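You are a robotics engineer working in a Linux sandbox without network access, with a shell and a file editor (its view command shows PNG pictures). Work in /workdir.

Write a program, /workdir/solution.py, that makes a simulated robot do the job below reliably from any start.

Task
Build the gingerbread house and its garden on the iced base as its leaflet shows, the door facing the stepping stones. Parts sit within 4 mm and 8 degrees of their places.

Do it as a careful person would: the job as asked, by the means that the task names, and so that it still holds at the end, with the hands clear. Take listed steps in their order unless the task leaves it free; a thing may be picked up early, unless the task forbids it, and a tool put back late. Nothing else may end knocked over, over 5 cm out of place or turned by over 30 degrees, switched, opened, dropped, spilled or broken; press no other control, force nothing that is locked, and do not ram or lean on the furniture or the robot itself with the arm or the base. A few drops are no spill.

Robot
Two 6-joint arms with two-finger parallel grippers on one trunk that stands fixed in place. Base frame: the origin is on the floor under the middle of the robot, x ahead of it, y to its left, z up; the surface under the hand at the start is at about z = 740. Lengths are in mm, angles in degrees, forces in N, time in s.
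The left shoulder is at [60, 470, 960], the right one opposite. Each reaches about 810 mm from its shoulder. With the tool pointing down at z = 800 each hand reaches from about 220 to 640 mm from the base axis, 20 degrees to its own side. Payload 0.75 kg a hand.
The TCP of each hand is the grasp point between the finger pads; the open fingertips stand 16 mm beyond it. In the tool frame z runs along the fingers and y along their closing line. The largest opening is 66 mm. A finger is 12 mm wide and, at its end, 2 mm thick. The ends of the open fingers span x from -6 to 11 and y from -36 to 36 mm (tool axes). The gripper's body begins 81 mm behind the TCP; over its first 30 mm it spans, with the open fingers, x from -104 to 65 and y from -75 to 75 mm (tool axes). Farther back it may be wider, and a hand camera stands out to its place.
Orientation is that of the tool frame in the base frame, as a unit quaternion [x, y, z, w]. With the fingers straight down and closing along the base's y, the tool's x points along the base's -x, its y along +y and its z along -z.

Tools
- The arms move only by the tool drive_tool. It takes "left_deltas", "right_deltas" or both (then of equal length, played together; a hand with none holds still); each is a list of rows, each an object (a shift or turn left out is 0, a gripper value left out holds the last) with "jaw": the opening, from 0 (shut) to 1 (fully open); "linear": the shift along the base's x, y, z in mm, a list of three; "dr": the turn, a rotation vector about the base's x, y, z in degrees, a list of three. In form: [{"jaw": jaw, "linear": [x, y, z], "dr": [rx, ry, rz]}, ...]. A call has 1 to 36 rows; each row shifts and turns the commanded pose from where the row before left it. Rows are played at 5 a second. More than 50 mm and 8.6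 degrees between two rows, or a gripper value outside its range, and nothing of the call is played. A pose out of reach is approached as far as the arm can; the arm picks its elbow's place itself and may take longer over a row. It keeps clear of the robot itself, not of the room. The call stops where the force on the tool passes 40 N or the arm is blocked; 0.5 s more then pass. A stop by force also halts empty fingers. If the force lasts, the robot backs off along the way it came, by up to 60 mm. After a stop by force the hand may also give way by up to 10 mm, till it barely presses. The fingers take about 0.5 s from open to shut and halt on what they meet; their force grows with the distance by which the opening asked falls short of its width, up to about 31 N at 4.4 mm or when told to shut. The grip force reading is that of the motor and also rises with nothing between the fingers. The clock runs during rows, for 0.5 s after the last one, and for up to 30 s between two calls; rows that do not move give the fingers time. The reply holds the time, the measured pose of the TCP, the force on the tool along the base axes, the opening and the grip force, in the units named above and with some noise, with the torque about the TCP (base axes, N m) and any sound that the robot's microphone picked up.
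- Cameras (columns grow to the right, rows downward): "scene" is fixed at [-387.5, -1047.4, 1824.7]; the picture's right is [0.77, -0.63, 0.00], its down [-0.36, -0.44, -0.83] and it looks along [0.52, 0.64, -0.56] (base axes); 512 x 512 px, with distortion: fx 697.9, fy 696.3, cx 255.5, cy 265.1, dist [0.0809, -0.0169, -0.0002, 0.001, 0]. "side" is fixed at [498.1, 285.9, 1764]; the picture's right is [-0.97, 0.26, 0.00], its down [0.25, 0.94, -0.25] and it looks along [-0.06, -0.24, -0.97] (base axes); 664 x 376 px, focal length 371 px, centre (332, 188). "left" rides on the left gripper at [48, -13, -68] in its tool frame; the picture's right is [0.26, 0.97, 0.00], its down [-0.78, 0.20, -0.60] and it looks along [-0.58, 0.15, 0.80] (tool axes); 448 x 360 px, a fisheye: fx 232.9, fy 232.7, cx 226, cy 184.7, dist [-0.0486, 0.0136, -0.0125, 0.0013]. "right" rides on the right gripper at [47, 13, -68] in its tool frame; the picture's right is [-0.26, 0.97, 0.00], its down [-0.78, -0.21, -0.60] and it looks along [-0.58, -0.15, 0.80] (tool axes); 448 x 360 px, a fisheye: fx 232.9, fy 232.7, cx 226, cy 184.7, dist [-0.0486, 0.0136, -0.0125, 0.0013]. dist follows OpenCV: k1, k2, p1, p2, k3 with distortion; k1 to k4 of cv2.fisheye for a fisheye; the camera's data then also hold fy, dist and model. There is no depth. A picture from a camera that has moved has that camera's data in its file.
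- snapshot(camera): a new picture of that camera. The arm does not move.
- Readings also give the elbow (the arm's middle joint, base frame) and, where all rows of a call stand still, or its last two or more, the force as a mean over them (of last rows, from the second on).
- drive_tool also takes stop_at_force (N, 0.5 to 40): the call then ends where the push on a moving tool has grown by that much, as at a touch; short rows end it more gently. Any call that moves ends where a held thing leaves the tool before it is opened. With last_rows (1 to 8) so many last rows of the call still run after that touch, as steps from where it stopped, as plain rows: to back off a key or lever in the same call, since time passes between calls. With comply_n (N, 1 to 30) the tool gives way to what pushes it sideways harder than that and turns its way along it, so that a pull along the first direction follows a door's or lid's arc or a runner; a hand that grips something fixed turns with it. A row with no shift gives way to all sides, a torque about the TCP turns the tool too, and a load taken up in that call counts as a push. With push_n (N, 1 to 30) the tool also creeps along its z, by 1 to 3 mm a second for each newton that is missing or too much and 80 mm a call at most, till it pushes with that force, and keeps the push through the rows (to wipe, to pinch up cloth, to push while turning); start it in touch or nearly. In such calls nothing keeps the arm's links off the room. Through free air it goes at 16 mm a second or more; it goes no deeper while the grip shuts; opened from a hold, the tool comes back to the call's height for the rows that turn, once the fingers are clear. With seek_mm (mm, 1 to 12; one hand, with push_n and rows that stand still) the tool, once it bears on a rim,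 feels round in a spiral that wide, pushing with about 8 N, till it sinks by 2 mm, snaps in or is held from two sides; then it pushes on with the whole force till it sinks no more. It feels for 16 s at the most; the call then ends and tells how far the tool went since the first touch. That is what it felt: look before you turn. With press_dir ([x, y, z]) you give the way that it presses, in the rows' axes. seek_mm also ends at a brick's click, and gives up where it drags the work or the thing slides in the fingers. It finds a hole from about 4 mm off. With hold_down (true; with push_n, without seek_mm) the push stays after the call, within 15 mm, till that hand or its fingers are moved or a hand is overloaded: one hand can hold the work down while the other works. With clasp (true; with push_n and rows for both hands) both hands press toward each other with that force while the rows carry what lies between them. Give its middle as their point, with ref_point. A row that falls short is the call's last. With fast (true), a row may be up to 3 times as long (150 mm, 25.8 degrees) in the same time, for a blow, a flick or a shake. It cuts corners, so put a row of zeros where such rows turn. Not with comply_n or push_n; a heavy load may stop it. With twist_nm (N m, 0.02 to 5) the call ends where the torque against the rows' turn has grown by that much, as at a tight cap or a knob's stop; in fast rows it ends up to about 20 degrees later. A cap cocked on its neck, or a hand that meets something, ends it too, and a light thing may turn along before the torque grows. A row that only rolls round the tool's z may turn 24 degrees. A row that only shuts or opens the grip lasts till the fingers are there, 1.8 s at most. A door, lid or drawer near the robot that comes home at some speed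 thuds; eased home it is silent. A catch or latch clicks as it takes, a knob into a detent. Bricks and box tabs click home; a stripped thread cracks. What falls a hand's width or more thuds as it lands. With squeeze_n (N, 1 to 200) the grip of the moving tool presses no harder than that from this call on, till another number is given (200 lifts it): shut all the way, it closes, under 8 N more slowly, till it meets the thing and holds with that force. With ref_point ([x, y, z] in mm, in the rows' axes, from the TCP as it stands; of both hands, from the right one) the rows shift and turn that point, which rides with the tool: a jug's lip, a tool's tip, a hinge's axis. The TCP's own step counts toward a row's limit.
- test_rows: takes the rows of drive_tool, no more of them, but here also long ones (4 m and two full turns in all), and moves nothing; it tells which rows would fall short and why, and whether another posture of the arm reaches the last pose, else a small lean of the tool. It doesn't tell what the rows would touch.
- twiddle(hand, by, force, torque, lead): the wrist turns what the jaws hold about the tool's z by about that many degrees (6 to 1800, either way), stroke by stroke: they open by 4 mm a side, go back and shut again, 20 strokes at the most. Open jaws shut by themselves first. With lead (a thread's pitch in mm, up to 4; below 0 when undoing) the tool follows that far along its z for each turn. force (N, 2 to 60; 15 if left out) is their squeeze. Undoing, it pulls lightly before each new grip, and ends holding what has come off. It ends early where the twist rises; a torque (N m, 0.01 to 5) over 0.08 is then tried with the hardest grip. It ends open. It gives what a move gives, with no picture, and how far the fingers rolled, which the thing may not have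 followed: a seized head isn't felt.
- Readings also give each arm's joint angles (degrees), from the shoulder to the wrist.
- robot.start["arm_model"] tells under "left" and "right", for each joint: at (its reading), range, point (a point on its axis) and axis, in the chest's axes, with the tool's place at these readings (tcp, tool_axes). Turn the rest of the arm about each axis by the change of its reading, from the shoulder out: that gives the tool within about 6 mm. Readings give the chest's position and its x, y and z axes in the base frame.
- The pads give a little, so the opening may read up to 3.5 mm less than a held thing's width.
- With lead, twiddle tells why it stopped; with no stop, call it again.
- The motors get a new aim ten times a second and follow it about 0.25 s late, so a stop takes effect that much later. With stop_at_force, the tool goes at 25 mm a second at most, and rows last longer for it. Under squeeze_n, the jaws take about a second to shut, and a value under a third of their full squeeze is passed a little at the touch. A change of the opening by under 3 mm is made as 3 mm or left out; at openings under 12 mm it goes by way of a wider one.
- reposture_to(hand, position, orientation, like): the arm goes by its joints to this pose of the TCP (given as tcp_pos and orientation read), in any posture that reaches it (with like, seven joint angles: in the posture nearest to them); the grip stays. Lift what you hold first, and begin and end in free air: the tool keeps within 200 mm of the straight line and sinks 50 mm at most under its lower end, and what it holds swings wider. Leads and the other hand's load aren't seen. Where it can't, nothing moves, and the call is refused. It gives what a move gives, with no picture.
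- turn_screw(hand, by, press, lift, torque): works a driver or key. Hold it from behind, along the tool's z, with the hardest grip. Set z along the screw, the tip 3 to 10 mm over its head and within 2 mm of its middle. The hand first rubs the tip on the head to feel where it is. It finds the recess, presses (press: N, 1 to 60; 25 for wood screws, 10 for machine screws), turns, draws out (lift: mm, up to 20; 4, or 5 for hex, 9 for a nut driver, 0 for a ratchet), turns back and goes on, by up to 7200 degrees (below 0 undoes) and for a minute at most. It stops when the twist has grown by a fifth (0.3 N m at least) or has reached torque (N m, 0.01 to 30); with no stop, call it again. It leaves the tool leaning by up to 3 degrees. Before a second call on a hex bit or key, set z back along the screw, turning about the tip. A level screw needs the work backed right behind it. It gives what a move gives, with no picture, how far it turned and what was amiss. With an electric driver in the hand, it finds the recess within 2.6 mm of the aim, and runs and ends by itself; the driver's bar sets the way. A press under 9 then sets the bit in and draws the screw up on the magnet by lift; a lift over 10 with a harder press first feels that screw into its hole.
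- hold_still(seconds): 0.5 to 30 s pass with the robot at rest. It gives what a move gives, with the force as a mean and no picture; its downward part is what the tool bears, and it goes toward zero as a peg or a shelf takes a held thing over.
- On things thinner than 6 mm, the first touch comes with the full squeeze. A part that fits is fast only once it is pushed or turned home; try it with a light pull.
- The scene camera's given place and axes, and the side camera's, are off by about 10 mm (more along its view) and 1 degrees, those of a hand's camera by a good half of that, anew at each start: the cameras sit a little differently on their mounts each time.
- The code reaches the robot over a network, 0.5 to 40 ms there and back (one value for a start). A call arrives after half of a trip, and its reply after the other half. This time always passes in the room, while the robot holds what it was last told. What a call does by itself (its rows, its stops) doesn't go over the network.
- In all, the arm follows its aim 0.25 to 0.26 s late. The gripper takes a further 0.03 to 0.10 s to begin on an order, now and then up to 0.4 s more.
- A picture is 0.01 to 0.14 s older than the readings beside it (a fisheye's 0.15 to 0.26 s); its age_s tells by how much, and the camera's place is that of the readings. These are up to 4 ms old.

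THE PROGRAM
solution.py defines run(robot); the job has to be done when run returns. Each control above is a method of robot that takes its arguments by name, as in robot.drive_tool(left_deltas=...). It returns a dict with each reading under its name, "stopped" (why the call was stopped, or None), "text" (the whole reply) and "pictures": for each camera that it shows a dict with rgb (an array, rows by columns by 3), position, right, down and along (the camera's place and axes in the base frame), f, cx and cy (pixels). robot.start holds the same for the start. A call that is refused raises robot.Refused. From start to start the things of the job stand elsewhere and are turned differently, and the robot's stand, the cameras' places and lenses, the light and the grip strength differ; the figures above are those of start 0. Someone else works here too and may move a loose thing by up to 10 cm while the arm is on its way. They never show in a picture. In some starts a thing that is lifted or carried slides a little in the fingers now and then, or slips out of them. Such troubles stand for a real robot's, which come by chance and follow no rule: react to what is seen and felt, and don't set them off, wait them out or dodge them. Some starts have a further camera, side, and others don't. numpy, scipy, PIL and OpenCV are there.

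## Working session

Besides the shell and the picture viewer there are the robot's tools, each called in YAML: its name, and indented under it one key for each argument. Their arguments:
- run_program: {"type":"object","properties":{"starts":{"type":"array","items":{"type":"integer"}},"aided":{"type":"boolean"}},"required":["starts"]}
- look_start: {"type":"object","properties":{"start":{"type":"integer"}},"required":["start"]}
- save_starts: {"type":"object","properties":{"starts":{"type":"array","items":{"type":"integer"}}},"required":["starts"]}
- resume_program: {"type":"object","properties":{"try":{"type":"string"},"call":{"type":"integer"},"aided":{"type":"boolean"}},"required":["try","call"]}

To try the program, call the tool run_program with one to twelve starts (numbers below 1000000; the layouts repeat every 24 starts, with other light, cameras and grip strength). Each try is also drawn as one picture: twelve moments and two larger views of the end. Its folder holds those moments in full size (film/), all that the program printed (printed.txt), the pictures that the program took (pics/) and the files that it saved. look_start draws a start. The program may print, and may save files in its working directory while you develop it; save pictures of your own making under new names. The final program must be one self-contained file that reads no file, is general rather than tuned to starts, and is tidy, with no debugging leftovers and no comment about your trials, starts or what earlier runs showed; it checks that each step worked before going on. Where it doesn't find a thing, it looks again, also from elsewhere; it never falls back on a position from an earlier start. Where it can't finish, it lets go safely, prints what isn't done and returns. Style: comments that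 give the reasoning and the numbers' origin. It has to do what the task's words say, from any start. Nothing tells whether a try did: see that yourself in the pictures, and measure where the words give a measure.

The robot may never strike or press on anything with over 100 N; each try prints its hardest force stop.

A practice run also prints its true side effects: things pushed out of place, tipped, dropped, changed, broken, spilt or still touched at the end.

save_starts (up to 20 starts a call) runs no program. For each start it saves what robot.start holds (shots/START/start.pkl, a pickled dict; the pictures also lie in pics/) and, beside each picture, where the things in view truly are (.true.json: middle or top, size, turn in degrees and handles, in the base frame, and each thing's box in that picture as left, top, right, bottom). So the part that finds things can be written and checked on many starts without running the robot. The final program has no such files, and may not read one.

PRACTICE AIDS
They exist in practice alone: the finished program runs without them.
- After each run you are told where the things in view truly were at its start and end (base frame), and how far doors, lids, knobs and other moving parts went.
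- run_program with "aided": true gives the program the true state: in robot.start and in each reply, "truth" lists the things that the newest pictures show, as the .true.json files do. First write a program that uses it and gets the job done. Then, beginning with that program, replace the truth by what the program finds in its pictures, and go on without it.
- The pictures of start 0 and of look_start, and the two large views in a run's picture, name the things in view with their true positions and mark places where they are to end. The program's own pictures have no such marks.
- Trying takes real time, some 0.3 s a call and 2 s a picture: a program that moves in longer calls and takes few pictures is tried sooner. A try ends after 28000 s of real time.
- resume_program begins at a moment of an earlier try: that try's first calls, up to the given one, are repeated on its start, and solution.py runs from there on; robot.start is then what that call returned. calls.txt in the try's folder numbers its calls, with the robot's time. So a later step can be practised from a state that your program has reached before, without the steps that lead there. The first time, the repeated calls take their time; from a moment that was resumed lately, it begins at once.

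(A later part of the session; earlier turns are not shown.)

```bash
cd /workdir; cat src/m_build.py
```

```text
# ---------------------------------------------------------------------------------------------
# The job
# ---------------------------------------------------------------------------------------------

def hung(kind, seat):
    """The poses of a plate that has one end of its foot in the slot and the other on its rim."""
    if kind not in FOOT:
        return []
    ends, tilt = np.array([-1, 1]), np.degrees(np.arcsin(SLOT_DEPTH / 2 / FOOT[kind]))
    return seat @ shift(ends * (FOOT[kind] - 2)) @ turn(1, ends * tilt) @ shift(-ends * FOOT[kind])


def sits(thing, seat, within=3.2):
    """Whether a part is as near its place as the task asks, 4 mm and 8 degrees.

    What is to take another part must stand more upright than that. A lollipop leans as far as its
    hole lets it, so it is its height that tells; the candy stick's height is set by its groove.
    """
    pose = at_rest(thing.kind, seat)
    weights = {'lollipop': [0.5, 0.5, 1], 'candy stick': [1, 1, 0.5]}.get(thing.kind, 1)
    off = (thing.centre - apply(pose, thing.middle)) * weights
    angle = misfit(thing, pose)[1]
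    return norm(off) < within and angle < (4 if thing.kind in ('wall', 'footed tree') else 8)


def on_ridge(thing, seat):
    """Whether this is the candy stick, and it lies anywhere along the groove between the roofs."""
    local = inverse(at_rest(thing.kind, seat)) @ thing.pose
    return thing.kind in FALL and norm(local[:2, 3]) < 5 and abs(local[2, 2]) > 0.98


class Builder(Handler):
    def __init__(self, robot):
        super().__init__(robot)
        self.rack_place = None   # where the rack stood at first
        self.arranged = False    # base and rack stand within reach
        self.doubtful = False    # something may have moved unseen
        # Odd pictures can also leave a fit or a plan with nothing to work on.
        self.mishaps = (Trouble, robot.Refused, ValueError, LookupError, cv2.error)

    def go_home(self):
        for arm in sorted(self.arms, key=lambda arm: -abs(arm.pose[1, 3])):
            with contextlib.suppress(Trouble):
                self.send_home(arm)

    def prepare(self):
        self.go_home()
        self.calibrate(4)
        self.survey()
        self.rack_place, self.doubtful = Thing('rack', self.rack.pose), bool(self.missing)

    def write_off(self):
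        self.missing += [thing.kind for thing in self.things if thing.lost]
        self.things = [thing for thing in self.things if not thing.lost]

    def take_stock(self):
        """After a mishap: look the table over, follow the holders, and find what is lost."""
        self.write_off()
        self.go_home()
        self.floor = TABLE + 125
        try:
            views = self.overview()
            for holder in [thing for thing in self.things if thing.kind in HOLDERS]:
                self.follow(holder, views)
        finally:
            self.floor = TABLE
        self.review()
        self.write_off()
        if set(self.missing) & set(PLATES):
            with contextlib.suppress(Trouble):
                views += self.rack_views(self.rack.pose)
        self.find_missing(views)
        for kind, seat in self.todo():   # a part may have slipped right into its place
            if not any(kind in BEARS.get(other, ()) for other, _ in self.todo()):
                for thing, like in itertools.product(self.loose(kind), seat @ SYMMETRY[kind]):
                    if sits(thing, self.base.pose @ like):
                        thing.seat = like
        self.doubtful = False

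    def follow(self, holder, views):
        """If a holder has been moved, find it; what it carries has gone along."""
        fit = self.fit(holder.kind, holder.pose, views, [holder])
        group = [holder, *self.riders(holder)]

        def backing(fit):
            carry = fit.pose[None] @ inverse(holder.pose)
            return sum(agreements(thing.kind, carry @ thing.pose, views, 2)[0] for thing in group)

        if fit.match < 0.5:
            guesses = sweep(holder.kind, flat(0, 0, 0), views,
                            [thing for thing in self.things if thing not in group],
                            allowed=lambda ground: norm(ground - holder.centre) < 130)
            slips = (-41, 0, 41) if holder is self.rack else (0,)   # one slot looks like the next
            guesses = [guess @ turn(2, 180 * (guess[:3, 0] @ holder.pose[:3, 0] < 0)) @ shift(x)
                       for guess in guesses for x in slips]
            fits = [self.fit(holder.kind, guess, views, group) for guess in guesses]
            fit = max([fit] + [each for each in fits if each.match > 0.5], key=backing)
        if norm(fit.thing.centre - holder.centre) > 4 and fit.match > 0.3:
            self.shift_holder(holder, flat(*fit.pose[:2, 3], yaw_of(fit.pose), holder.pose[2, 3]))
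            self.arranged = False

    def inspect(self, thing):
        """A close look at a part, to bring its pose up to date."""
        fit = self.examine(thing, 0.55)
        if fit.match < (0.4 if upright(thing.kind, thing.pose) else 0.47):
            thing.lost = True
            raise Trouble(f'the {thing.kind} is no longer where it was')
        thing.pose = fit.pose

    def take(self, things, seat_costs=None):
        """Pick up the handiest of these parts; returns the arm that holds it."""
        seat_costs = seat_costs or dict.fromkeys(self.arms, LAYING[things[0].kind])
        plan, doubted = self.plan_pick(things, seat_costs), None
        thing = plan[0] if plan else things[0]
        self.arranged &= bool(plan)
        for _ in range(3):
            self.inspect(thing)
            # Pictures tell height least well; if put too low, a part leaves the fingers no room.
            for _ in range(3):
                plan = self.plan_pick([thing], seat_costs)
                if plan:
                    break
                thing.pose = raised(thing.pose, 1.2)
            if not plan:
                break
            if self.pick(*plan, trust=doubted is not None and misfit(thing, doubted)[0] < 3):
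                return plan[1]
            doubted = thing.pose
        self.arranged, thing.cramped = False, thing not in self.riders(self.base)
        raise Trouble(f'no {thing.kind} can be reached')

    def arrange(self):
        """The arms are too short for the kit as it is laid out: draw rack and base nearer."""
        self.arranged = self.setbacks > 2   # if this keeps failing, make do as things stand
        for holder, costs in ((self.rack, self.rack_costs), (self.base, self.base_costs)):
            for _ in range(8):
                step = self.plan_site(holder, costs(), [self.rack_place] * (holder is self.base))
                if not norm(step):
                    break
                self.haul(holder, step)
        self.arranged = True

    def haul(self, holder, step):
        """Shift a holder by a step; but if a loose part lies in its way, only move that aside."""
        others = [thing for thing in self.neighbours(holder) if thing.kind in RESTS]
        hits = self.in_the_way(holder, step, others)
        if hits:
            lane = swept(holder, 1.15 * step)
            arm = self.take(hits[:1], self.clearing_costs(hits[0], lane))
            self.put_down(arm, self.plan_put_down(arm, lane=lane))
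            self.inspect(hits[0])   # it may have rolled back
        else:
            self.drag(holder, step)
            self.find_holder(holder)

    def find_holder(self, holder):
        if holder is self.base:
            self.calibration.base_moved()
            self.calibrate(3)
        else:
            views = [self.look(apply(holder.pose, [x, 0, 30]), distances=(220, 260, 300))
                     for x in (-60, 60)]
            self.shift_holder(holder, self.fit(holder.kind, holder.pose, views, [holder], 2).pose)

    def verify(self, thing, views):
        """See that a built-in part is at its seat, or else count it as loose again."""
        pose = self.base.pose @ thing.seat
        spots, fits = apply(pose, PART_BALLS[thing.kind][:, :3]), []
        borne = [other for other in self.built() if thing in self.bearers(other.kind, other.seat)]
        # Some room is left for the pictures' error, as long as the part is easily taken out again.
        within = 4.2 if borne else 3.2
        for side in (None, pose[:3, 1], -pose[:3, 1], pose[:3, 0]):
            if side is not None:
                with contextlib.suppress(Trouble):
                    views = views[-1:] + [self.look(spots, wish=from_side(side + Z), but=[thing])]
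                    self.sight_base(views[-1:])
            pose = self.base.pose @ thing.seat
            for loose in (0.7, 2.5):
                rivals = [self.fit(thing.kind, guess, views, [thing], loose)
                          for guess in [at_rest(thing.kind, pose), *hung(thing.kind, pose)]]
                fits.append(max(rivals, key=lambda fit: fit.match + 0.02 * (fit is rivals[0])))
                if fits[-1].match > 0.45 and sits(fits[-1].thing, pose, within):
                    return
        fits.append(self.refit(thing.kind, at_rest(thing.kind, pose), views, [thing]))
        fit = max(fits, key=lambda fit: fit.match)
        # But for a roof, what bears another part is held in place by it, and mostly hidden.
        if fit.count > 25 and (thing.kind == 'roof' or not borne):
            thing.pose, thing.lost = fit.pose, fit.match < 0.45
            for each in [thing, *borne]:
                each.seat = None
            print(f'The {thing.kind} is not at its place.')
            self.doubtful = True

    def review(self):
        """Verify all that is built, the latest first, in pictures from all round."""
        views = []
        for bearing in (45, 135, 225, 315) if self.built() else ():
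            with contextlib.suppress(Trouble):
                way = self.base.pose[:3, :3] @ turn(2, bearing)[:3, 0]
                views.append(self.look(self.base.centre + 45 * way + 35 * Z,
                                       distances=(220, 260, 320), wish=from_side(way + Z)))
        self.sight_base(views)
        for thing in self.built()[::-1]:
            if thing.seat is not None:
                self.verify(thing, views)

    def build_in(self, kind, seat):
        """One step toward getting a part to this seat."""
        arm = next((arm for arm in self.arms if arm.load), None)
        strays = sorted((thing for thing in self.riders(self.base) if thing.seat is None),
                        key=lambda thing: -thing.centre[2])
        if arm and arm.load.kind != kind:
            self.put_away(arm)
            return
        seat_costs = self.seat_costs(kind, seat)
        if arm and arm.faults < 2 and np.isfinite(self.plan_seating(arm, self.base.pose @ seat)[0]
                                                  + unseen(kind, arm.hold)):
            thing, views = arm.load, self.seat(arm, seat)
            if views:
                self.sight_base(views)
                self.verify(thing, views)
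        elif arm and not able_arms(seat_costs):
            self.arranged = False
            self.put_away(arm)
        elif arm and (kind in PLATES or kind == 'cap' and arm.hold[2, 2] > 0):   # upside down
            self.hand_over(arm, seat_costs)
        elif arm:
            self.put_down(arm, self.plan_put_down(arm, seat_costs))
        elif strays and strays[0].kind != kind:
            self.take(strays[:1])
        elif strays and on_ridge(strays[0], self.base.pose @ seat):
            self.slide(strays[0], seat)
            self.verify(strays[0], [])
        elif self.loose(kind):
            self.take(strays[:1] or self.loose(kind), seat_costs)
        else:
            raise Trouble(f'no {kind} can be found')

    def put_rack_back(self):
        for _ in range(3):
            step = (self.rack_place.centre - self.rack.centre) * [1, 1, 0]
            if norm(step) > 20:
                self.haul(self.rack, step)

    def step(self):
        """Do the next thing that needs doing; returns whether all is done."""
        if not self.rack_place:
            self.prepare()
        elif self.doubtful:
            self.take_stock()
        elif not self.todo():
            if self.setbacks < 4:
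                self.put_rack_back()
            self.review()
            return not self.todo()
        elif not self.arranged and not any(arm.load for arm in self.arms):
            self.arrange()
        else:
            self.build_in(*self.todo()[0])
        return False

    def work(self):
        """Go on till all is done, or till many steps in a row have built nothing in."""
        least = len(PARTS)
        while self.idle < 40:
            try:
                if self.step():
                    return
            except self.mishaps as trouble:
                print(f'Looking again: {trouble}.')
                self.doubtful, self.setbacks = True, self.setbacks + 1
            self.idle += 1
            if len(self.todo()) < least:
                least, self.idle, self.setbacks = len(self.todo()), 0, 0

    def wind_up(self):
        """Lay down what is still held, take the hands away, and say what is not done."""
        self.idle = self.setbacks = 0
        for _, arm in itertools.product(range(4), self.arms):
            with contextlib.suppress(*self.mishaps):
                if arm.load:
                    self.setbacks += 1
                    self.put_away(arm)
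        with contextlib.suppress(*self.mishaps):
            if self.rack_place:
                self.put_rack_back()
        with contextlib.suppress(*self.mishaps):
            self.go_home()
        if self.todo():
            print('Not built in: ' + ', '.join(kind for kind, _ in self.todo()) + '.')
        else:
            print('The house and its garden are built.')
        for arm in self.arms:
            if arm.load:
                print(f'The {arm.name} hand found no safe place for the {arm.load.kind}.')
        if self.rack_place and norm(self.rack_place.centre - self.rack.centre) > 50:
            print('The rack is not back at its place.')


def run(robot):
    builder = Builder(robot)
    builder.work()
    builder.wind_up()
```

```bash
cd /workdir; cat src/l_handle.py
```

```text
# ---------------------------------------------------------------------------------------------
# Handling
# ---------------------------------------------------------------------------------------------

def at_rest(kind, seat):
    return raised(seat, -FALL.get(kind, 0))


class Handler(Planner):
    """Single actions. Each checks its outcome and raises Trouble if that is not as meant."""

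    def opening(self, tool, width, things):
        """The widest handy opening that keeps the fingers off the neighbours."""
        gaps = np.minimum(width + np.array([26, 20, 15, 11, 7]), OPEN)
        room = self.clearance(carried(tool, hand_balls(gaps)), things)
        spare = gap_to(carried(tool, padded_fingers(gaps)), things)
        return gaps[np.argmax((room >= min(room[-1] - 0.5, 5)) & (spare > min(spare[-1], 0) - 1))]

    def close_on(self, arm, thing, grasp, width):
        """Go in along the fingers, in steps too short to harm what they may land on; then shut."""
        tool, gap, giver = thing.pose @ grasp, arm.gap, self.other(arm)
        shared = giver.load is thing
        for back, pace, within in ((BACK - 6, 10, 2.5), (25, 8, 4), (14, 8, 1.8), (0, 5, 1.4)):
            goal = tool @ shift(z=-back)
            arm.glide(goal, pace)
            arm.settle(goal, within)
            blocked = (inverse(goal) @ arm.pose)[2, 3] < -4.5
            if blocked:
                arm.barred.append(tool)
                break
        if shared and not blocked:
            giver.grip(0, min(SQUEEZE[thing.kind], EASED))
        if blocked or not arm.shut_on(thing.kind, width):
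            arm.grip(gap)
            if shared:
                giver.grip(0, SQUEEZE[thing.kind])
            arm.glide(tool @ shift(z=-BACK))
            thing.lost = not shared
            raise Trouble(f'the {thing.kind} was missed')
        arm.load, arm.hold, arm.grasp, arm.width = thing, inverse(grasp), grasp, width
        thing.seat, thing.cramped, arm.faults = None, False, 0

    def let_go(self, arm, gap=None):
        """Take the tension out of the arm, open, and back off along the fingers."""
        gap = gap or self.opening(arm.pose, arm.width, self.standing())
        arm.follow(arm.q[None], free=False)
        arm.load = None
        arm.grip(gap)
        arm.glide(arm.pose @ shift(z=-BACK - 8), 7)

    def lift(self, arm):
        """Raise a load by 24 mm: straight up, or if it lay, on a slant that shuns what is built."""
        ways = 24 * np.vstack([Z, Z + 0.6 * turn(2, span(0, 330, 30))[:, :3, 0]])
        steps = np.multiply.outer([0.4, 1], np.c_[ways, np.zeros(len(ways))])
        balls = arm.balls()[:-len(FOREARM_BALLS)] + steps[:, :, None]
        room = np.minimum(gap_to(balls, self.built()).min(0), 10)
        best = 0 if arm.load.pose[2, 2] > 0.7 else np.argmax(room > room.max() - 1.5)
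        arm.glide(moved(arm.pose, ways[best]), 6)

    def pick(self, thing, arm, grasp, width, trust):
        """Take a part up, unless a last look speaks against its pose and that is not trusted."""
        tool = thing.pose @ grasp
        self.travel(arm, tool @ shift(z=-BACK), self.opening(tool, width, self.standing(thing)))
        leaning = upright(thing.kind, thing.pose)
        fit = self.refit(thing.kind, thing.pose, [self.snap(arm)], [thing], [1 if leaning else 0.5])
        if fit.share > 0.4 and misfit(thing, fit.pose)[0] < (14 if leaning else 5):
            # Pictures do not tell a round part's spin, so the hand must not swing along with that.
            thing.pose = (swung(thing.pose, fit.pose[:3, 3], fit.pose[:3, 2]) if thing.kind in ROUND
                          else fit.pose)
        elif fit.count > 15 and not trust:
            return False
        self.close_on(arm, thing, grasp, width)
        self.lift(arm)
        self.gauge(arm, [self.snap(arm)])
        return True

    def gauge(self, arm, views):
        """Measure how the load sits in the hand; returns whether it was made out."""
        pose = (self.find_lollipop if arm.load.kind == 'lollipop' else self.find_load)(arm, views)
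        if pose is not None:
            arm.hold, arm.load.pose = inverse(arm.pose) @ pose, pose
        return pose is not None

    def find_load(self, arm, views):
        """A load can slide and turn between the pads."""
        kind, pads, fits = arm.load.kind, shift(TIP_X, 0, 8), []
        slip = difference(pads, arm.hold @ arm.grasp @ pads)
        spread = np.array([2, 1, 2, 3, 4, 3])
        if kind in ('candy stick', 'stem') or kind in PLATES and arm.width < 8:
            # Its faces lie flush with the pads, whatever earlier pictures have made of it.
            slip, spread = slip * [1, 0, 1, 0, 1, 0], np.array([2, 0.8, 2, 0.9, 3, 0.9])
        guess = arm.pose @ pads @ nudge(slip) @ inverse(arm.grasp @ pads)

        def fit(guess, loose):
            fit = Fit(kind, guess, views, spread * [loose, 1, loose, 1, loose, 1], self.standing(),
                      arm.pose @ pads)
            between = apply(arm.pose @ pads, np.outer((-6, 0, 6), Z))
            fit.match *= fit.thing.distance(between).min() < 4   # else the fingers would be empty
            return fit

        for loose in (1, 2, 4, 8):
            fits.append(fit(guess, loose))
            if fits[-1].match > (0.65 if loose < 4 else 0.4):
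                break
        best = max(fits, key=lambda fit: fit.match - 0.04 * fits.index(fit))
        if best.match < 0.55 and len(views) > 1:   # it may be too far off for a fit to get there
            x, z, angle = grid(span(-18, 18, 2), span(-18, 18, 2), span(-32, 32, 4))
            guesses = arm.pose @ pads @ shift(x, 0, z) @ turn(1, angle) @ inverse(arm.grasp @ pads)
            scores = agreements(kind, guesses, best.sights, 2)
            for _ in range(4):
                top = scores.argmax()
                scores[np.hypot(x - x[top], z - z[top]) + np.abs(angle - angle[top]) / 3 < 7] = 0
                best = max(best, fit(guesses[top], 1), key=lambda fit: fit.match)
        return best.pose if best.match > 0.4 else None

    def find_lollipop(self, arm, views):
        """Its ball rolls any way between the pads. The first view, the hand's own, places the ball;
        it takes a second one to tell how far the stick leans toward that camera.
        """
        if unseen('lollipop', arm.hold):
            return None
        ball = Fit('lollipop', arm.load.pose, views[:1], [1.5, 1, 1.5, 0.01, 0.01, 0.01],
                   self.standing(), moved(arm.pose, (arm.load.pose - arm.pose)[:3, 3]),
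                   {'glaze': EDGES['lollipop']['orange']})
        pose, scores = find_stick(views, ball.pose, self.built())
        return pose if ball.match > 0.4 and scores.sum() > 0.13 * len(views) else None

    def hand_over(self, giver, seat_costs):
        taker, thing = self.other(giver), giver.load
        grasp, width = self.plan_pass(giver, seat_costs)
        self.travel(giver, self.plan_meeting(giver, grasp, width))
        views, bound = [self.snap(giver)], taker.solve(thing.pose @ grasp)

        def wish(ways, q):
            return across(giver.pose, 0 * Z)(ways, q) + np.abs(q - bound).max(1) / 45

        with contextlib.suppress(Trouble):
            views.append(self.look(thing.centre, [taker], (170, 220, 280, 350), wish, [thing],
                                   shoo=False))
        self.gauge(giver, views)
        grasp, width = self.plan_pass(giver, seat_costs, taker_only=True)
        self.travel(taker, thing.pose @ grasp @ shift(z=-BACK - 15), width + 16, shoo=False)
        self.close_on(taker, thing, grasp, width)
        self.let_go(giver, giver.width + 16)
        taker.check_load()

    def put_down(self, arm, pose):
        """Set the load down on the table or in the rack. If the fingers get there first, it falls
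        the last bit.
        """
        def tool(height):
            tool = pose @ inverse(arm.hold)
            lowest = np.min(carried(tool, hand_balls(arm.gap)) @ [0, 0, 1, -1])
            return raised(tool, height + max(TABLE - lowest, 0))

        thing = arm.load
        self.travel(arm, tool(25))
        views = [self.snap(arm)]
        self.gauge(arm, views)
        if apart(arm.pose, tool(25)) > 70:
            raise Trouble(f'the {thing.kind} has shifted in the hand')
        if upright(thing.kind, pose):   # feel for the slot, farther to its sides each time
            rack = self.fit('rack', self.rack.pose, views, [self.rack], 0.5).pose
            for pose in rack @ inverse(self.rack.pose) @ pose @ shift(y=[0, 1, -1, 2, -2, 3, -3]):
                arm.glide(tool(15), 4)
                arm.settle(tool(15), 1.2)
                arm.glide(tool(6), 3, free=False)
                if (arm.pose - tool(6))[2, 3] < 2.6:
                    break
            else:
                raise Trouble(f'the {thing.kind} does not go into the rack')
        arm.glide(tool(5), 6)
        arm.glide(tool(-1.5), 3, free=False)
        self.let_go(arm)
        thing.pose = pose

    def put_away(self, arm):
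        """A step toward a free hand. A plate held by its faces cannot lie flat: it is racked."""
        kind = arm.load.kind
        if kind not in PLATES or arm.width > 8:
            return self.put_down(arm, self.plan_put_down(arm))
        places = self.rack_places(kind)
        cost, pose = min((self.plan_seating(arm, place) for place in places),
                         key=lambda offer: offer[0] + self.whim())
        if np.isfinite(cost):
            return self.put_down(arm, pose)
        costs = {each: np.min([self.offers(each, kind, place) for place in places], axis=(0, 2))
                 for each in self.arms}
        return self.hand_over(arm, costs)

    def sight_base(self, views):
        """Follow the base if it has moved; then take each view's own error out by it."""
        others, poses = [thing for thing in self.things if thing is not self.base], [self.base.pose]

        def share(fits):
            return sum(fit.match * fit.count for fit in fits) / (1 + sum(fit.count for fit in fits))

        # A few edges hardly tell its turn, so that is kept unless another matches far better.
        fit = Fit('base', self.base.pose, views, [2.5, 2.5, 0.2, 0.03, 0.03, 0.25], others)
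        if fit.match < 0.75:
            turned = self.fit('base', self.base.pose, views, [self.base])
            fit = turned if turned.match > fit.match + 0.15 else fit
        if fit.match > 0.4 and fit.count > 30:
            pose = flat(*fit.pose[:2, 3], yaw_of(fit.pose), self.base.pose[2, 3])
            # In a long step one edge may have been taken for another: it has to prove better.
            poses = [pose] + poses * bool(norm(difference(self.base.pose, pose)) > 2.5)
        fits = max(([Fit('base', pose, [view], [0.7, 0.7, 0.7, 0.15, 0.15, 0.15], others)
                     for view in views] for pose in poses), key=share)
        # The more often it turns out to have stayed, the less a mere glimpse counts.
        if fit.match < 0.4 and share(fits) < 0.55 and fit.count > 30 + 40 * self.setbacks:
            raise Trouble('the base is no longer where it was')
        self.place_base(fits[0].guess if fits else self.base.pose)
        for view, fit in zip(views, fits):
            view.pose = self.base.pose @ inverse(fit.pose) @ view.pose

    def watch(self, arm, watchers, seat=None):
        """Bring the base's pose and the load's up to date; returns whether the load was made out.

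        After a catch at a seat, also see that what the load is to rest on still stands.
        """
        views = [self.snap(each) for each in watchers]
        self.sight_base(views)
        for thing in self.bearers(arm.load.kind, seat) if seat is not None else ():
            fit = self.refit(thing.kind, thing.pose, views, [thing], [1])
            if fit.count > 60 and fit.match > 0.5 and misfit(thing, fit.pose)[1] > 9:
                raise Trouble(f'the {thing.kind} has been knocked')
        return self.gauge(arm, views)

    def lower(self, arm, seat, watchers, catches):
        """One try at bringing the load down into its seat. Where it catches, it bears only with
        what 4 mm of the soft arm give, some 3 N, and the pictures show that it has stayed behind.
        """
        # The pictures may mislead by some tenths of a millimetre: the aim spirals outward.
        load, stray = arm.load, np.sqrt(catches) * turn(2, 137.5 * catches)[:3, 0]
        stray *= 0.55 if load.kind == 'lollipop' else 0.35
        stages = [inverse(self.base.pose) @ np.array(poses)
                  for poses in self.plan_entry(arm, moved(self.base.pose @ seat, stray))]
        feet = load.middle + np.outer([1, -1], FOOT.get(load.kind, 0) * X)
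        feet -= load.size[2] * Z * bool(GATES[load.kind])

        def tool(place, height=0):
            return raised(self.base.pose @ place, height) @ inverse(arm.hold)

        # A move down through free air tells the friction for the last bit, which goes the same way.
        arm.glide(tool(stages[0][0], 16), 5)
        arm.glide(tool(stages[0][0], 7), 4)
        arm.settle(tool(stages[0][0], 7), 1.3)
        for places in stages:
            cost = crowding(tool(seat)[None], arm.width, self.standing(), self.clearance, -2.5)
            if np.isinf(cost):
                return False   # the load has turned in the hand, which would now brush something
            depth = (arm.pose - tool(places[0]))[2, 3]
            if depth > 12 and places is not stages[0]:   # before a long way, feel that it is free
                arm.glide(tool(places[0], depth - 8), 3, free=False)
                if (arm.pose - tool(places[0], depth - 8))[2, 3] > 4.5 + 0.2 * catches:
                    return False
            for place in places:
                arm.glide(tool(place), 5 if ENTRY[load.kind] > 20 else 3, free=False)
            vital = load.kind in PLATES or load.kind == 'lollipop' and places is stages[0]
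            if not self.watch(arm, watchers) and vital:
                return False
            heights, aims = apply(np.array([load.pose, self.base.pose @ place]), feet)[..., 2]
            behind = (heights - aims)[aims < aims.min() + 1].max()
            # Well past its last gate a part drops home by itself, whatever the pictures say.
            last = max(4.5, min(GATES[load.kind], default=0) / 3) + 0.2 * catches
            if not -8 < behind < (last if places is stages[-1] else 2.4):
                return False
            if load.kind == 'lollipop' and misfit(load, self.base.pose @ seat)[1] > 10:
                return False   # its end has landed beside the hole, and the ball has rolled
        aside = norm((load.centre - apply(self.base.pose @ seat, load.middle))[:2])
        # A roof and the candy stick have nothing to guide them.
        farthest = 3 + 0.2 * catches if GATES[load.kind] else min(1.5 + 0.4 * catches, 3)
        angle = misfit(load, self.base.pose @ seat)[1]
        return aside < farthest and angle < (10 if load.kind in ('cap', 'lollipop') else 6)

    def seat(self, arm, seat):
        """Build the load in at its seat on the base, and return pictures of it.

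        If the load turns out to sit wrong in the hand for that, it is kept and there are none.
        """
        thing, helper, entry = arm.load, self.other(arm), ENTRY[arm.load.kind]
        hover = entry + 13
        arm.faults += 1

        def suits(most=180.0):
            nonlocal seat
            cost, pose = self.plan_seating(arm, self.base.pose @ seat)
            seat = inverse(self.base.pose) @ pose
            return (np.isfinite(cost + unseen(thing.kind, arm.hold))
                    and norm(difference(thing.pose, pose)[3:]) <= most)

        def tool(height):
            return raised(self.base.pose @ seat @ inverse(arm.hold), height)

        # First from above all that is built, in case the base was moved meanwhile.
        suits()
        top = max(each.centre[2] + 50 for each in [self.base, *self.riders(self.base)])
        self.travel(arm, arm.lifted(tool(0), max(top - (self.base.pose @ seat)[2, 3], entry + 25)))
        seen = self.watch(arm, [arm])
        if not suits() or thing.kind == 'lollipop' and not seen:
            return []
        self.travel(arm, tool(hover))
        tilted = self.base.pose @ seat @ turn(1, entry_tilt(thing.kind) * np.array([-1, 0, 1]))
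        arm.claim = arm.solve(np.array([*tilted @ inverse(arm.hold), tool(0) @ shift(z=-BACK)]))
        target = apply(self.base.pose @ seat, PART_BALLS[thing.kind][:, :3]) + entry * Z
        wish = across(tool(0))
        if thing.kind == 'roof':   # aslant: face on, its height over the gables would not show
            wish = across(self.base.pose @ seat, (self.base.pose @ seat)[:3, 2])
        elif thing.kind == 'lollipop':   # from low down, and crosswise to the hand's own camera
            wish = across(turn(2, heading((tool(0) @ arm.mount)[:3, 3] - target[0])), 0.45 * Z, 0.2)
            target = target[:8]   # its stick
        watchers = [arm]
        try:
            with contextlib.suppress(Trouble):
                watchers.append(self.post(target, [helper], wish=wish, but=[thing], shoo=False))
            for catches in range(12):
                seen = self.watch(arm, watchers, seat if catches else None)
                if not suits(25) or thing.kind == 'lollipop' and not seen:
                    return []
                if self.lower(arm, seat, watchers, catches):
                    self.let_go(arm)
                    thing.seat, thing.pose = seat, self.base.pose @ seat
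                    return [self.snap(each) for each in watchers]
                arm.glide(raised(arm.pose, hover - (arm.pose - tool(0))[2, 3]), 5, free=False)
                arm.anchor()
            arm.faults += 1
            raise Trouble(f'the {thing.kind} does not go in')
        finally:
            arm.claim = None

    def slide(self, thing, seat):
        """Push the candy stick along the ridge to its seat, by the upper half of its end."""
        rest = at_rest(thing.kind, seat)
        off = apply(inverse(self.base.pose @ rest), thing.centre)[2]
        way = -np.sign(off) * rest[:3, 2]
        tilt, lean, roll = grid(span(-15, 15, 10), span(-20, 20, 10), (0, 180))
        tools = (shift(*rest[:3, 3] - thing.size[2] * way) @ turn(2, heading(way))
                 @ turn(0, lean) @ aim(0, tilt, roll) @ fingertips())
        costs = np.array([self.effort(arm, self.base.pose @ moved(tools, -8 * way), -7.0, thing)
                          + self.whim(len(tools)) for arm in self.arms])
        if np.isinf(costs.min()):
            raise Trouble(f'the {thing.kind} cannot be reached')
        side, best = np.unravel_index(costs.argmin(), costs.shape)
        arm, tools = self.arms[side], shift(*np.outer(-way, span(0, 15, 0.5))) @ tools[best]
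        end = tools[np.argmax(gap_to(carried(tools, hand_balls(0)), [Thing(thing.kind, rest)]) > 0)]
        start = moved(end, -(abs(off) + 5) * way)
        self.travel(arm, self.base.pose @ start @ shift(z=-BACK), 0)
        self.sight_base([self.snap(arm)])
        for tool, pace in ((raised(start, 9), 8), (start, 3)):
            arm.glide(self.base.pose @ tool, pace)
            arm.settle(self.base.pose @ tool, 1.2)
        for tool, pace in ((end, 2), (raised(start, 9), 5), (start @ shift(z=-BACK), 8)):
            arm.glide(self.base.pose @ tool, pace)
        thing.seat, thing.pose = seat, self.base.pose @ seat

    def bearers(self, kind, seat):
        """The built-in parts on which a part at this seat rests."""
        return [thing for thing in self.built()
                if kind in BEARS.get(thing.kind, ()) and norm((thing.seat - seat)[:2, 3]) < 62]

    def drag(self, holder, step):
        """Wedge the shut fingertips into a free slot and draw the holder along with them."""
        arm, tool = self.plan_drag(holder, step)
        self.travel(arm, tool @ shift(z=-BACK), 0)
        fit = self.fit(holder.kind, holder.pose, [self.snap(arm)], [holder], 0.5)
        if fit.match < 0.3:
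            raise Trouble(f'the {holder.kind} is no longer where it was')
        for tool in fit.pose @ inverse(holder.pose) @ tool @ shift(y=[0, -2, 2, -4, 4]):
            arm.glide(raised(tool, 9))
            arm.settle(raised(tool, 9), 1.2)
            arm.glide(raised(tool, -9), 4, free=False)   # the tips wedge 5 mm deep, under some 5 N
            wedged = (arm.pose - tool)[2, 3] < TIP_HALF * abs(tool[2, 0]) - 1   # by its low corner
            if wedged:
                break
        start, lead = arm.pose, np.zeros(3)
        shares = [*np.linspace(0, 1, int(norm(step) / 20) + 2)[1:], 1, 1]
        # Pulling lifts the soft arm. Pushing bears it down, and more of that would jam the holder.
        depth = 12 - 7 * max(unit(step) @ unit((start[:3, 3] - arm.shoulder) * [1, 1, 0]), 0)
        try:
            for share in shares if wedged else ():
                goal = moved(tool, share * step)
                arm.play([arm.order_for(arm.solve(raised(moved(goal, lead), -depth)))], lag=90)
                # The soft arm trails by some 25 mm; the order leads it by as much.
                lead = np.clip(lead + 0.5 * (goal - arm.pose)[:3, 3] * [1, 1, 0], -40, 40)
        except Trouble:   # it has jammed; the rest of the way is planned anew
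            self.idle += 3
        self.shift_holder(holder, moved(holder.pose, (arm.pose - start)[:3, 3] * [1, 1, 0]))
        arm.anchor()
        arm.glide(raised(arm.pose, 30), 6)

    def shift_holder(self, holder, pose):
        for thing in self.riders(holder):
            thing.pose = pose @ inverse(holder.pose) @ thing.pose
        holder.pose = pose
```

```bash
cd /workdir; cat src/i_survey.py; cat tmp/q3.py
```

```text
# ---------------------------------------------------------------------------------------------
# Finding things
# ---------------------------------------------------------------------------------------------

def upright(kind, pose):
    """Whether this is a plate that stands in a slot."""
    return kind in PLATES and pose[2, 2] > 0.8 and pose[2, 3] > TABLE + RACK_FLOOR / 2


def misfit(thing, pose):
    """How far a part is from a pose: mm at its middle, and degrees. A round part may spin."""
    angle = norm(difference(thing.pose, pose)[3:])
    if thing.kind in ROUND:
        angle = angle_between(thing.pose[:3, 2], pose[:3, 2])
    return norm(thing.centre - apply(pose, thing.middle)), angle


class Surveyor(Bench):
    """The bench, with the means to find out what stands where."""
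    # Points to look at so that the pictures cover all of the table that the arms can reach.
    LOOKOUTS = [(500, -40), (290, -40), (660, -130), (660, -360), (470, -230), (480, -420),
                (280, -330), (280, 180), (430, 290), (610, 270)]

    def __init__(self, robot):
        super().__init__(robot)
        self.calibration = Calibration(self.arms)
        self.missing = []   # the parts whose place is not known
        self.overviews = 0

    def base_in(self, view):
        """The base's pose in one view, free in all six ways: the camera's own errors go in too."""
        others = self.standing(self.base) + [arm.load for arm in self.arms if arm.load]
        if self.base:
            fit = Fit('base', self.base.pose, [view], [4, 4, 3, 1, 1, 1.5], others)
            if fit.match > 0.75 and fit.count > 60:
                return fit
        fits = [Fit('base', pose, [view], [8, 8, 12, 4, 4, 2])
                for pose in sweep('base', flat(0, 0, 0), [view])]
        fits = [fit for fit in fits if fit.match > 0.7 and fit.count > 90]
        return max(fits, key=lambda fit: fit.match * fit.count, default=None)

    def calibrate(self, rounds):
        """Look at the base from postures as unlike each other as may be."""
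        for arm in self.arms:
            seen, lookouts = [], itertools.cycle([(520, -30), (480, 90), (520, -130), (360, 0)])

            def unlike(ways, q):
                apart = [norm((q - earlier) * [1.5, 1.5, 1, 1, 1, 0.5]) for earlier in seen]
                steep = angle_between(ways, Z)
                return np.maximum(steep - 35, 0) / 4 - (np.min(apart, 0) / 12 if seen else 0)

            fit = self.base
            for _ in range(rounds + 5):
                spot = np.r_[self.base.centre[:2] if fit else next(lookouts), TABLE + BASE_TOP + 1]
                view = self.look(spot, [arm], (215, 260, 340) if fit else (300, 380), unlike)
                fit = self.base_in(view)
                if fit:
                    seen.append(arm.q)
                    self.place_base(self.calibration.add(arm, view, fit))
                    self.weigh_colours(arm, view, fit)
                if len(seen) == rounds:
                    break
            else:
                raise Trouble('the iced base was not found')

    def weigh_colours(self, arm, view, fit):
        """The icing is white: it tells the camera's colour cast."""
        x, y = grid(span(-120, 120, 12), span(-84, 84, 12))
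        points = apply(fit.pose, np.c_[x, y, 0 * x + BASE_TOP])
        pixels = view.project(points[view.shows(points, self.standing(self.base))])
        rgb = sample(view.rgb, pixels[None])[0]
        rgb = rgb[(rgb.max(1) < 250) & (rgb[:, 2] > np.median(rgb[:, 2]) - 15)]
        if len(rgb) > 20 and not arm.dazzled:
            self.balance[arm] = (self.balance[arm] + np.median(rgb[:, 1:2] / rgb, axis=0)) / 2

    def place_base(self, pose):
        if not self.base:
            self.base = Thing('base', pose)
            self.things.append(self.base)
        for thing in self.things:
            if thing.seat is not None:
                thing.pose = pose @ thing.seat
        self.base.pose = pose

    def fit(self, kind, guess, views, but=(), loose=1.0):
        """Fit a thing that rests on something: it slides and turns more than it tips or rises."""
        pivot, spread = shift(*Thing(kind, guess).centre), [3, 3, 1, 1.5, 1.5, 3]
        if upright(kind, guess):
            pivot, spread = guess, [3, 1, 0.7, 3, 1, 1.5]
        elif kind == 'lollipop':
            down = TABLE + BALL_RADIUS - guess[2, 3]   # a ball that is so low lies on the table
            guess = raised(guess, down * (down > -5))
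            pivot, spread = shift(*guess[:3, 3]), [3, 3, 0.2 if down > -5 else 2, 6, 6, 6]
        elif kind not in RESTS:
            spread = [3, 3, 0.2, 0.03, 0.03, 2]
        others = [thing for thing in self.things if thing not in but]
        return Fit(kind, guess, views, loose * np.array(spread), others, pivot)

    def survey(self):
        """Find the kit's holders and all its parts."""
        self.things, self.missing = [self.base], [kind for kind, _ in PARTS]
        views = self.overview()
        guesses = flat(*grid(span(730, 930, 4), span(-150, 250, 4)), 0)   # it faces the robot
        self.things.append(self.best_fit(
            'leaflet', guesses[[agreements('leaflet', guesses, views, 3).argmax()]], views).thing)
        self.find_rack(views)
        self.far_end, self.left_end = np.inf, self.rack.centre[1] + 125
        guesses = sweep('block', flat(0, 0, 0), views, self.things, 3, self.resting_on(False, 30))
        self.things.append(self.best_fit('block', guesses, views).thing)
        self.right_end = self.things[-1].centre[1] - 115   # the table ends soon after the block
        self.find_missing(views)
        self.floor = TABLE

    def overview(self):
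        """Pictures of the whole table, each time from other places."""
        offset = 45 * bool(self.overviews) * turn(2, 137.5 * self.overviews)[:3, 0]
        views, self.overviews = [], self.overviews + 1
        for spot in self.LOOKOUTS:
            with contextlib.suppress(Trouble):
                views.append(self.look([*spot, TABLE + 20] + offset, distances=(260, 300, 340)))
        return views

    def best_fit(self, kind, guesses, views, but=(), least=0.25):
        fits = [self.fit(kind, guess, views, but) for guess in guesses]
        if not fits or max(fit.match for fit in fits) < least:
            raise Trouble(f'the {kind} was not found')
        return max((fit for fit in fits if fit.match >= least), key=lambda fit: fit.evidence)

    def rack_views(self, pose):
        """Slanting views: from above, a plate is a mere line and a slot passes for a fence."""
        pose = pose @ turn(2, 180 * (pose[0, 0] < 0))
        return [self.look(apply(pose, [x, 0, 50]), distances=(200, 240, 280),
                          wish=from_side(Z - lean * pose[:3, 0], 0.4))
                for x, lean in ((-110, 1.1), (-60, 0.6), (20, 0.6), (100, 0.6))]

    def find_rack(self, views):
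        """Find the rack and its plates, adding to the views."""
        rough = self.best_fit('rack', sweep('rack', flat(0, 0, 0), views, self.things, 1), views,
                              least=0).pose
        views += self.rack_views(rough)
        # One slot looks like the next, so only the rack's ends tell where its middle is, and it
        # takes the plates to tell which parts of it are in sight.
        guesses, known = rough @ shift(span(-82, 82, 41)), len(self.things)
        self.rack = self.best_fit('rack', guesses, views[-4:]).thing
        self.things.append(self.rack)
        self.find_racked(views)
        slots = np.array([thing.pose[:3, 3] for thing in self.things[known + 1:]]).reshape(-1, 3)
        holding = (np.abs(apply(inverse(guesses), slots)[..., 0]) < 135).all(1)
        self.rack.pose = self.best_fit('rack', guesses[holding], views[-4:], [self.rack]).pose
        self.find_racked(views)

    def find_missing(self, views):
        self.find_racked(views)
        for x, lean in ((100, -0.5), (-100, -0.8), (0, 0.5), (100, 0.5)):   # plates hide each other
            if set(self.missing) & set(PLATES):
                with contextlib.suppress(Trouble):
                    way = np.sign(self.rack.pose[0, 0]) * self.rack.pose[:3, 0]
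                    spots = self.rack.centre + x * way + np.outer((-30, 0, 30), Y) + 55 * Z
                    views = views + [self.look(spots, wish=from_side(Z + lean * way, 0.3))]
                    self.find_racked(views[-1:])
        for kind in sorted(self.missing, key=lambda kind: kind == 'stem'):   # the faintest is last
            with contextlib.suppress(Trouble):
                self.things.append(Thing(kind, self.search(kind, views)))
                self.missing.remove(kind)

    def resting_on(self, holder, margin=4.0):
        """Tells where something can lie: on the bare table, or else on a holder's bare top."""
        things = self.standing()

        def allowed(ground):
            low, high = (ground * [1, 1, 0] + (TABLE + height) * Z for height in (3, 24))
            if holder:
                taken = [t.distance(high, margin) < margin for t in things if t.kind in RESTS]
                return ~np.any(taken, axis=0) & np.any(
                    [t.distance(low, 0.1) <= 0 for t in things if t.kind in HOLDERS], axis=0)
            return np.all([t.distance(low, margin) >= margin for t in things]
                          + [ground[..., 1] < self.left_end], axis=0)
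        return allowed

    def find_racked(self, views):
        """Look for the missing plates in the rack, in the views that face each slot best."""
        fits = []
        for slot in RACK_SLOTS:
            line = apply(self.rack.pose, np.c_[[slot] * 9, span(-88, 88, 22), [45] * 9])

            def worth(view):
                ways = view.eye - line
                facing = np.minimum(np.abs(unit(ways) @ self.rack.pose[:3, 0]), 0.55)
                return view.shows(line, self.things) @ (facing / norm(ways) ** 2)

            best = sorted(views, key=worth)[-4:]
            for kind in sorted(set(self.missing) & set(PLATES)):
                room = 96 - SOLIDS[kind][0].size[0]
                places, leans = grid(span(-room, room, 2), (-9, 0, 9))
                poses = self.rack.pose @ flat(slot, places, 90, RACK_FLOOR) @ turn(0, leans)
                sights = [view.for_kind(kind, self.things) for view in best]
                scores = agreements(kind, poses, sights, 2)
                while scores.max() > 2.4 * len(best):
                    peak = scores.argmax()
                    scores[np.abs(places - places[peak]) < (100 - room) * 0.6] = 0
                    fits.append(self.fit(kind, poses[peak], best))
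        for fit in sorted(fits, key=lambda fit: -fit.evidence):
            if (fit.thing.kind in self.missing and self.plausible(fit.thing)
                    and fit.match > (0.35 if len(views) > 1 else 0.55)
                    and fit.count > 10 + 12 * len(fit.views)):
                self.missing.remove(fit.thing.kind)
                self.things.append(fit.thing)

    def lying(self, kind, views):
        """Batches of poses at which a part may lie, the likeliest ways of lying first."""
        for holder in (True, False) if kind in ('cap', 'candy stick') else (False, True):
            level, allowed = TABLE + 19 * holder, self.resting_on(holder)
            for rest in RESTS[kind][::-1 if kind == 'stem' else 1]:
                yield sweep(kind, raised(rest, level), views, self.things, 4, allowed)
            if kind in PLATES:   # it may have landed on its foot
                yield sweep(kind, shift(z=level), views, self.things, 4, allowed)
            if kind == 'lollipop':   # over an edge or leaning in the block's hole: go by its ball
                for height, lean in [(BALL_RADIUS, 75)] + [(30, 25)] * holder:
                    for ball in sweep(kind, shift(z=level + height), views, self.things, 1,
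                                      allowed):
                        yield ball @ turn(2, span(0, 340, 20)) @ turn(0, lean)
        seats = [self.base.pose @ seat for each, seat in PARTS if each == kind]
        yield seats
        for seat in seats * (kind == 'roof'):   # slid askew on the gables
            x, y, angle = grid(span(-8, 40, 4), span(-28, 28, 4), span(-60, 60, 6))
            poses = seat @ shift(x, y, 3) @ turn(2, angle)
            scores = np.hstack([agreements(kind, some, views, 3) for some in np.split(poses, 13)])
            yield poses[np.argsort(-scores)[:30:5]]
        yield sweep(kind, raised(RESTS[kind][0], TABLE + 19), views, self.things, 4)

    def search(self, kind, views):
        """The pose of a part of this kind that is not among the known things."""
        def nearest(spot):
            return [view for view in sorted(views, key=lambda view: norm(view.eye - spot))
                    if view.shows(spot[None])[0]][:3]

        batches = ([self.fit(kind, guess, nearest(Thing(kind, guess).centre)) for guess in batch]
                   for batch in self.lying(kind, views))
        for fits in batches:
            fits = [fit for fit in fits if fit.share > 0.3 and self.plausible(fit.thing)]
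            for fit in sorted(fits, key=lambda fit: -fit.share)[:2]:
                fit = self.confirm(fit)
                if fit:
                    return fit.pose
        raise Trouble(f'a {kind} was not found')

    def plausible(self, part):
        """Whether a part can be there: it rests on something, and passes through nothing."""
        core = apply(part.pose, PART_BALLS[part.kind][:, :3])
        skin = apply(part.pose, np.vstack(list(EDGES[part.kind].values()))[:, :3])
        rests = np.min([skin[:, 2] - TABLE] + [thing.distance(skin) for thing in self.things]) < 6
        return rests and all(thing.distance(part.centre[None])[0] > 0 if thing.kind in HOLDERS
                             else (thing.distance(core) < 2).mean() < 0.2 for thing in self.things)

    def refit(self, kind, guess, views, but=(), looseness=(1, 3, 6)):
        """Fit a part that may have shifted or tipped: ever more loosely till it matches well.

        A plate slides along its slot, and leans in it by up to 12 degrees, or by twice that if it
        was knocked; a lollipop rolls. A loose fit may slide along the line of sight, so it has to
        match clearly better.
        """
        best, steps = (-1, None), [shift()]
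        if upright(kind, guess):
            steps += [*turn(0, [-8, 8, -18, 18]), *shift([-10, 10, -20, 20])]
        elif kind == 'lollipop' and len(looseness) > 1:
            rolled = shift(*guess[:3, 3]) @ turn(2, span(0, 340, 20)) @ turn(0, 80)
            steps += [*inverse(guess) @ rolled]
        for loose in looseness:
            for step in steps if loose == looseness[0] else steps[:1]:
                fit = self.fit(kind, guess @ step, views, but, loose)
                if loose > 1:
                    fit = self.fit(kind, fit.pose, views, but, 1.5)
                score = fit.match * (fit.count > 12) - 0.025 * (loose - 1)
                score -= min(norm(difference(shift(), step)) / 400, 0.06)
                best = max(best, (score, fit), key=lambda pair: pair[0])
                if score > 0.72:
                    break
            if best[0] > (0.45 if upright(kind, guess) else 0.7):
                break
        return best[1]

    def examine(self, thing, enough):
        """Fit a part in a close look. One picture hardly tells distance, so a part that is not
        quite as thought gets a second, from aside. A stem or a lollipop that stands is a mere
        disc from above.
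        """
        slant = 28 if thing.kind == 'stem' else 50 * (thing.kind == 'lollipop') * thing.pose[2, 2]

        def first(ways, _):
            return 0.1 * np.abs(angle_between(ways, Z) - slant)

        def aside(ways, q):
            apart = angle_between(ways, views[0].eye - thing.centre)
            return 0.15 * np.abs(apart - 45) + first(ways, q) / 3

        spots, views = apply(thing.pose, PART_BALLS[thing.kind][:, :3]), []
        glare = 20 if thing.kind == 'stem' else 5   # it burns out along with the table's sheen
        for wish in (across(thing.pose, Z) if upright(thing.kind, thing.pose) else first, aside):
            views.append(self.look(spots, wish=wish, but=[thing], glare=glare))
            fit = self.refit(thing.kind, thing.pose, views, [thing])
            if fit.match > enough and misfit(thing, fit.pose)[0] < 3.5:
                break
        return fit

    def confirm(self, fit):
        """Bear a fit out by close looks."""
        least = 0.64 if fit.thing.kind == 'stem' else 0.5   # pale wood may pass for a stem
        try:
            fit = self.examine(fit.thing, 0.8)
            if least - 0.12 < fit.match <= least and self.plausible(fit.thing):
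                fit = self.examine(fit.thing, 0.8)
        except Trouble:
            return None
        sure = fit.match > least and fit.count > 20
        if fit.thing.kind == 'cap':   # only the dark hole in its underside tells which way up it is
            view, ring = fit.views[0], apply(turn(2, span(0, 315, 45)), 8 * X)
            pixels = view.project(fit.thing.centre + 7 * Z + [0 * ring, ring])
            red = sample(view.rgb, pixels)[..., 0]
            sure &= (red[0, 0] < 0.6 * np.median(red[1])) == (fit.pose[2, 2] < 0)
        return fit if sure and self.plausible(fit.thing) else None
"fences in the rack: surveys, and 140's later looks"
from st import *
import re
def part(run,lo,hi):
    out={}
    for f in sorted(glob.glob(f'/workdir/runs/{run}/log*.pkl')):
        a=int(f[-8:-4])
        if a>hi or a+95<lo: continue
        for j,d in enumerate(pickle.load(open(f,'rb'))['views']):
            if lo<=a+j<hi:
                v=S.View({**d['pic'],'rgb':cv2.imdecode(d['pic']['rgb'],1)},d['pose'],d['hands']); v.balance=d['balance']; v.d=d; out[a+j]=v
    return [out[k] for k in sorted(out)]
def marks(run,word): return [int(m.group(1)) for l in open('../runs/%s/note.txt'%run) for m in [re.match(r'\[ *\d+ +\d+ +(\d+)\] '+word,l)] if m]
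if __name__=='__main__':
  FITS=[]; _i=S.Fit.__init__
  def init(s,k,*a,**kw): _i(s,k,*a,**kw); FITS.append(s)
  S.Fit.__init__=init
  for k in range(134,144):
    run='036_start%d'%k; e=marks(run,'prepare')[0]; V=part(run,0,e+1); b=state(V,e,k)
    true=[t.centre for t in b.things if t.kind=='fence']; b.things=[t for t in b.things if t.kind!='fence']; b.missing=['fence']*4; FITS.clear()
    b.find_racked(V[8:22]); print(k,len(b.missing),' '.join('%.0f:m%.2f n%d'%(min(norm(f.thing.centre-c) for c in true),f.match,f.count) for f in sorted(FITS,key=lambda f:-f.evidence)[:7]),flush=True)
  run='036_start140'
  for e in marks(run,'take_stock')[1:]:
    s=max(x for x in marks(run,'follow base') if x<e); V=part(run,s-10,e+1); b=state(V,len(V)-1,140)
    b.things=[t for t in b.things if t.kind!='fence' or t.seat is not None]; b.missing=['fence']*2; FITS.clear(); b.find_racked(V[:-1])
    print(e,len(b.missing),' '.join('%s:m%.2f n%d'%(f.thing.centre.round(),f.match,f.count) for f in sorted(FITS,key=lambda f:-f.evidence)[:4]),flush=True)
    for j,batch in enumerate(b.lying('fence',V[:10])):
        near=lambda spot:[v for v in sorted(V[:10],key=lambda v:norm(v.eye-spot)) if v.shows(spot[None])[0]][:3]
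        F=[b.fit('fence',g,near(S.Thing('fence',g).centre)) for g in batch]
        print('    ',j,' '.join('%s %.0f:m%.2f n%d%s'%(f.thing.centre.round(),yaw_of(f.pose),f.share,f.count,'' if b.plausible(f.thing) else 'X') for f in F))
        if j==1: break
```

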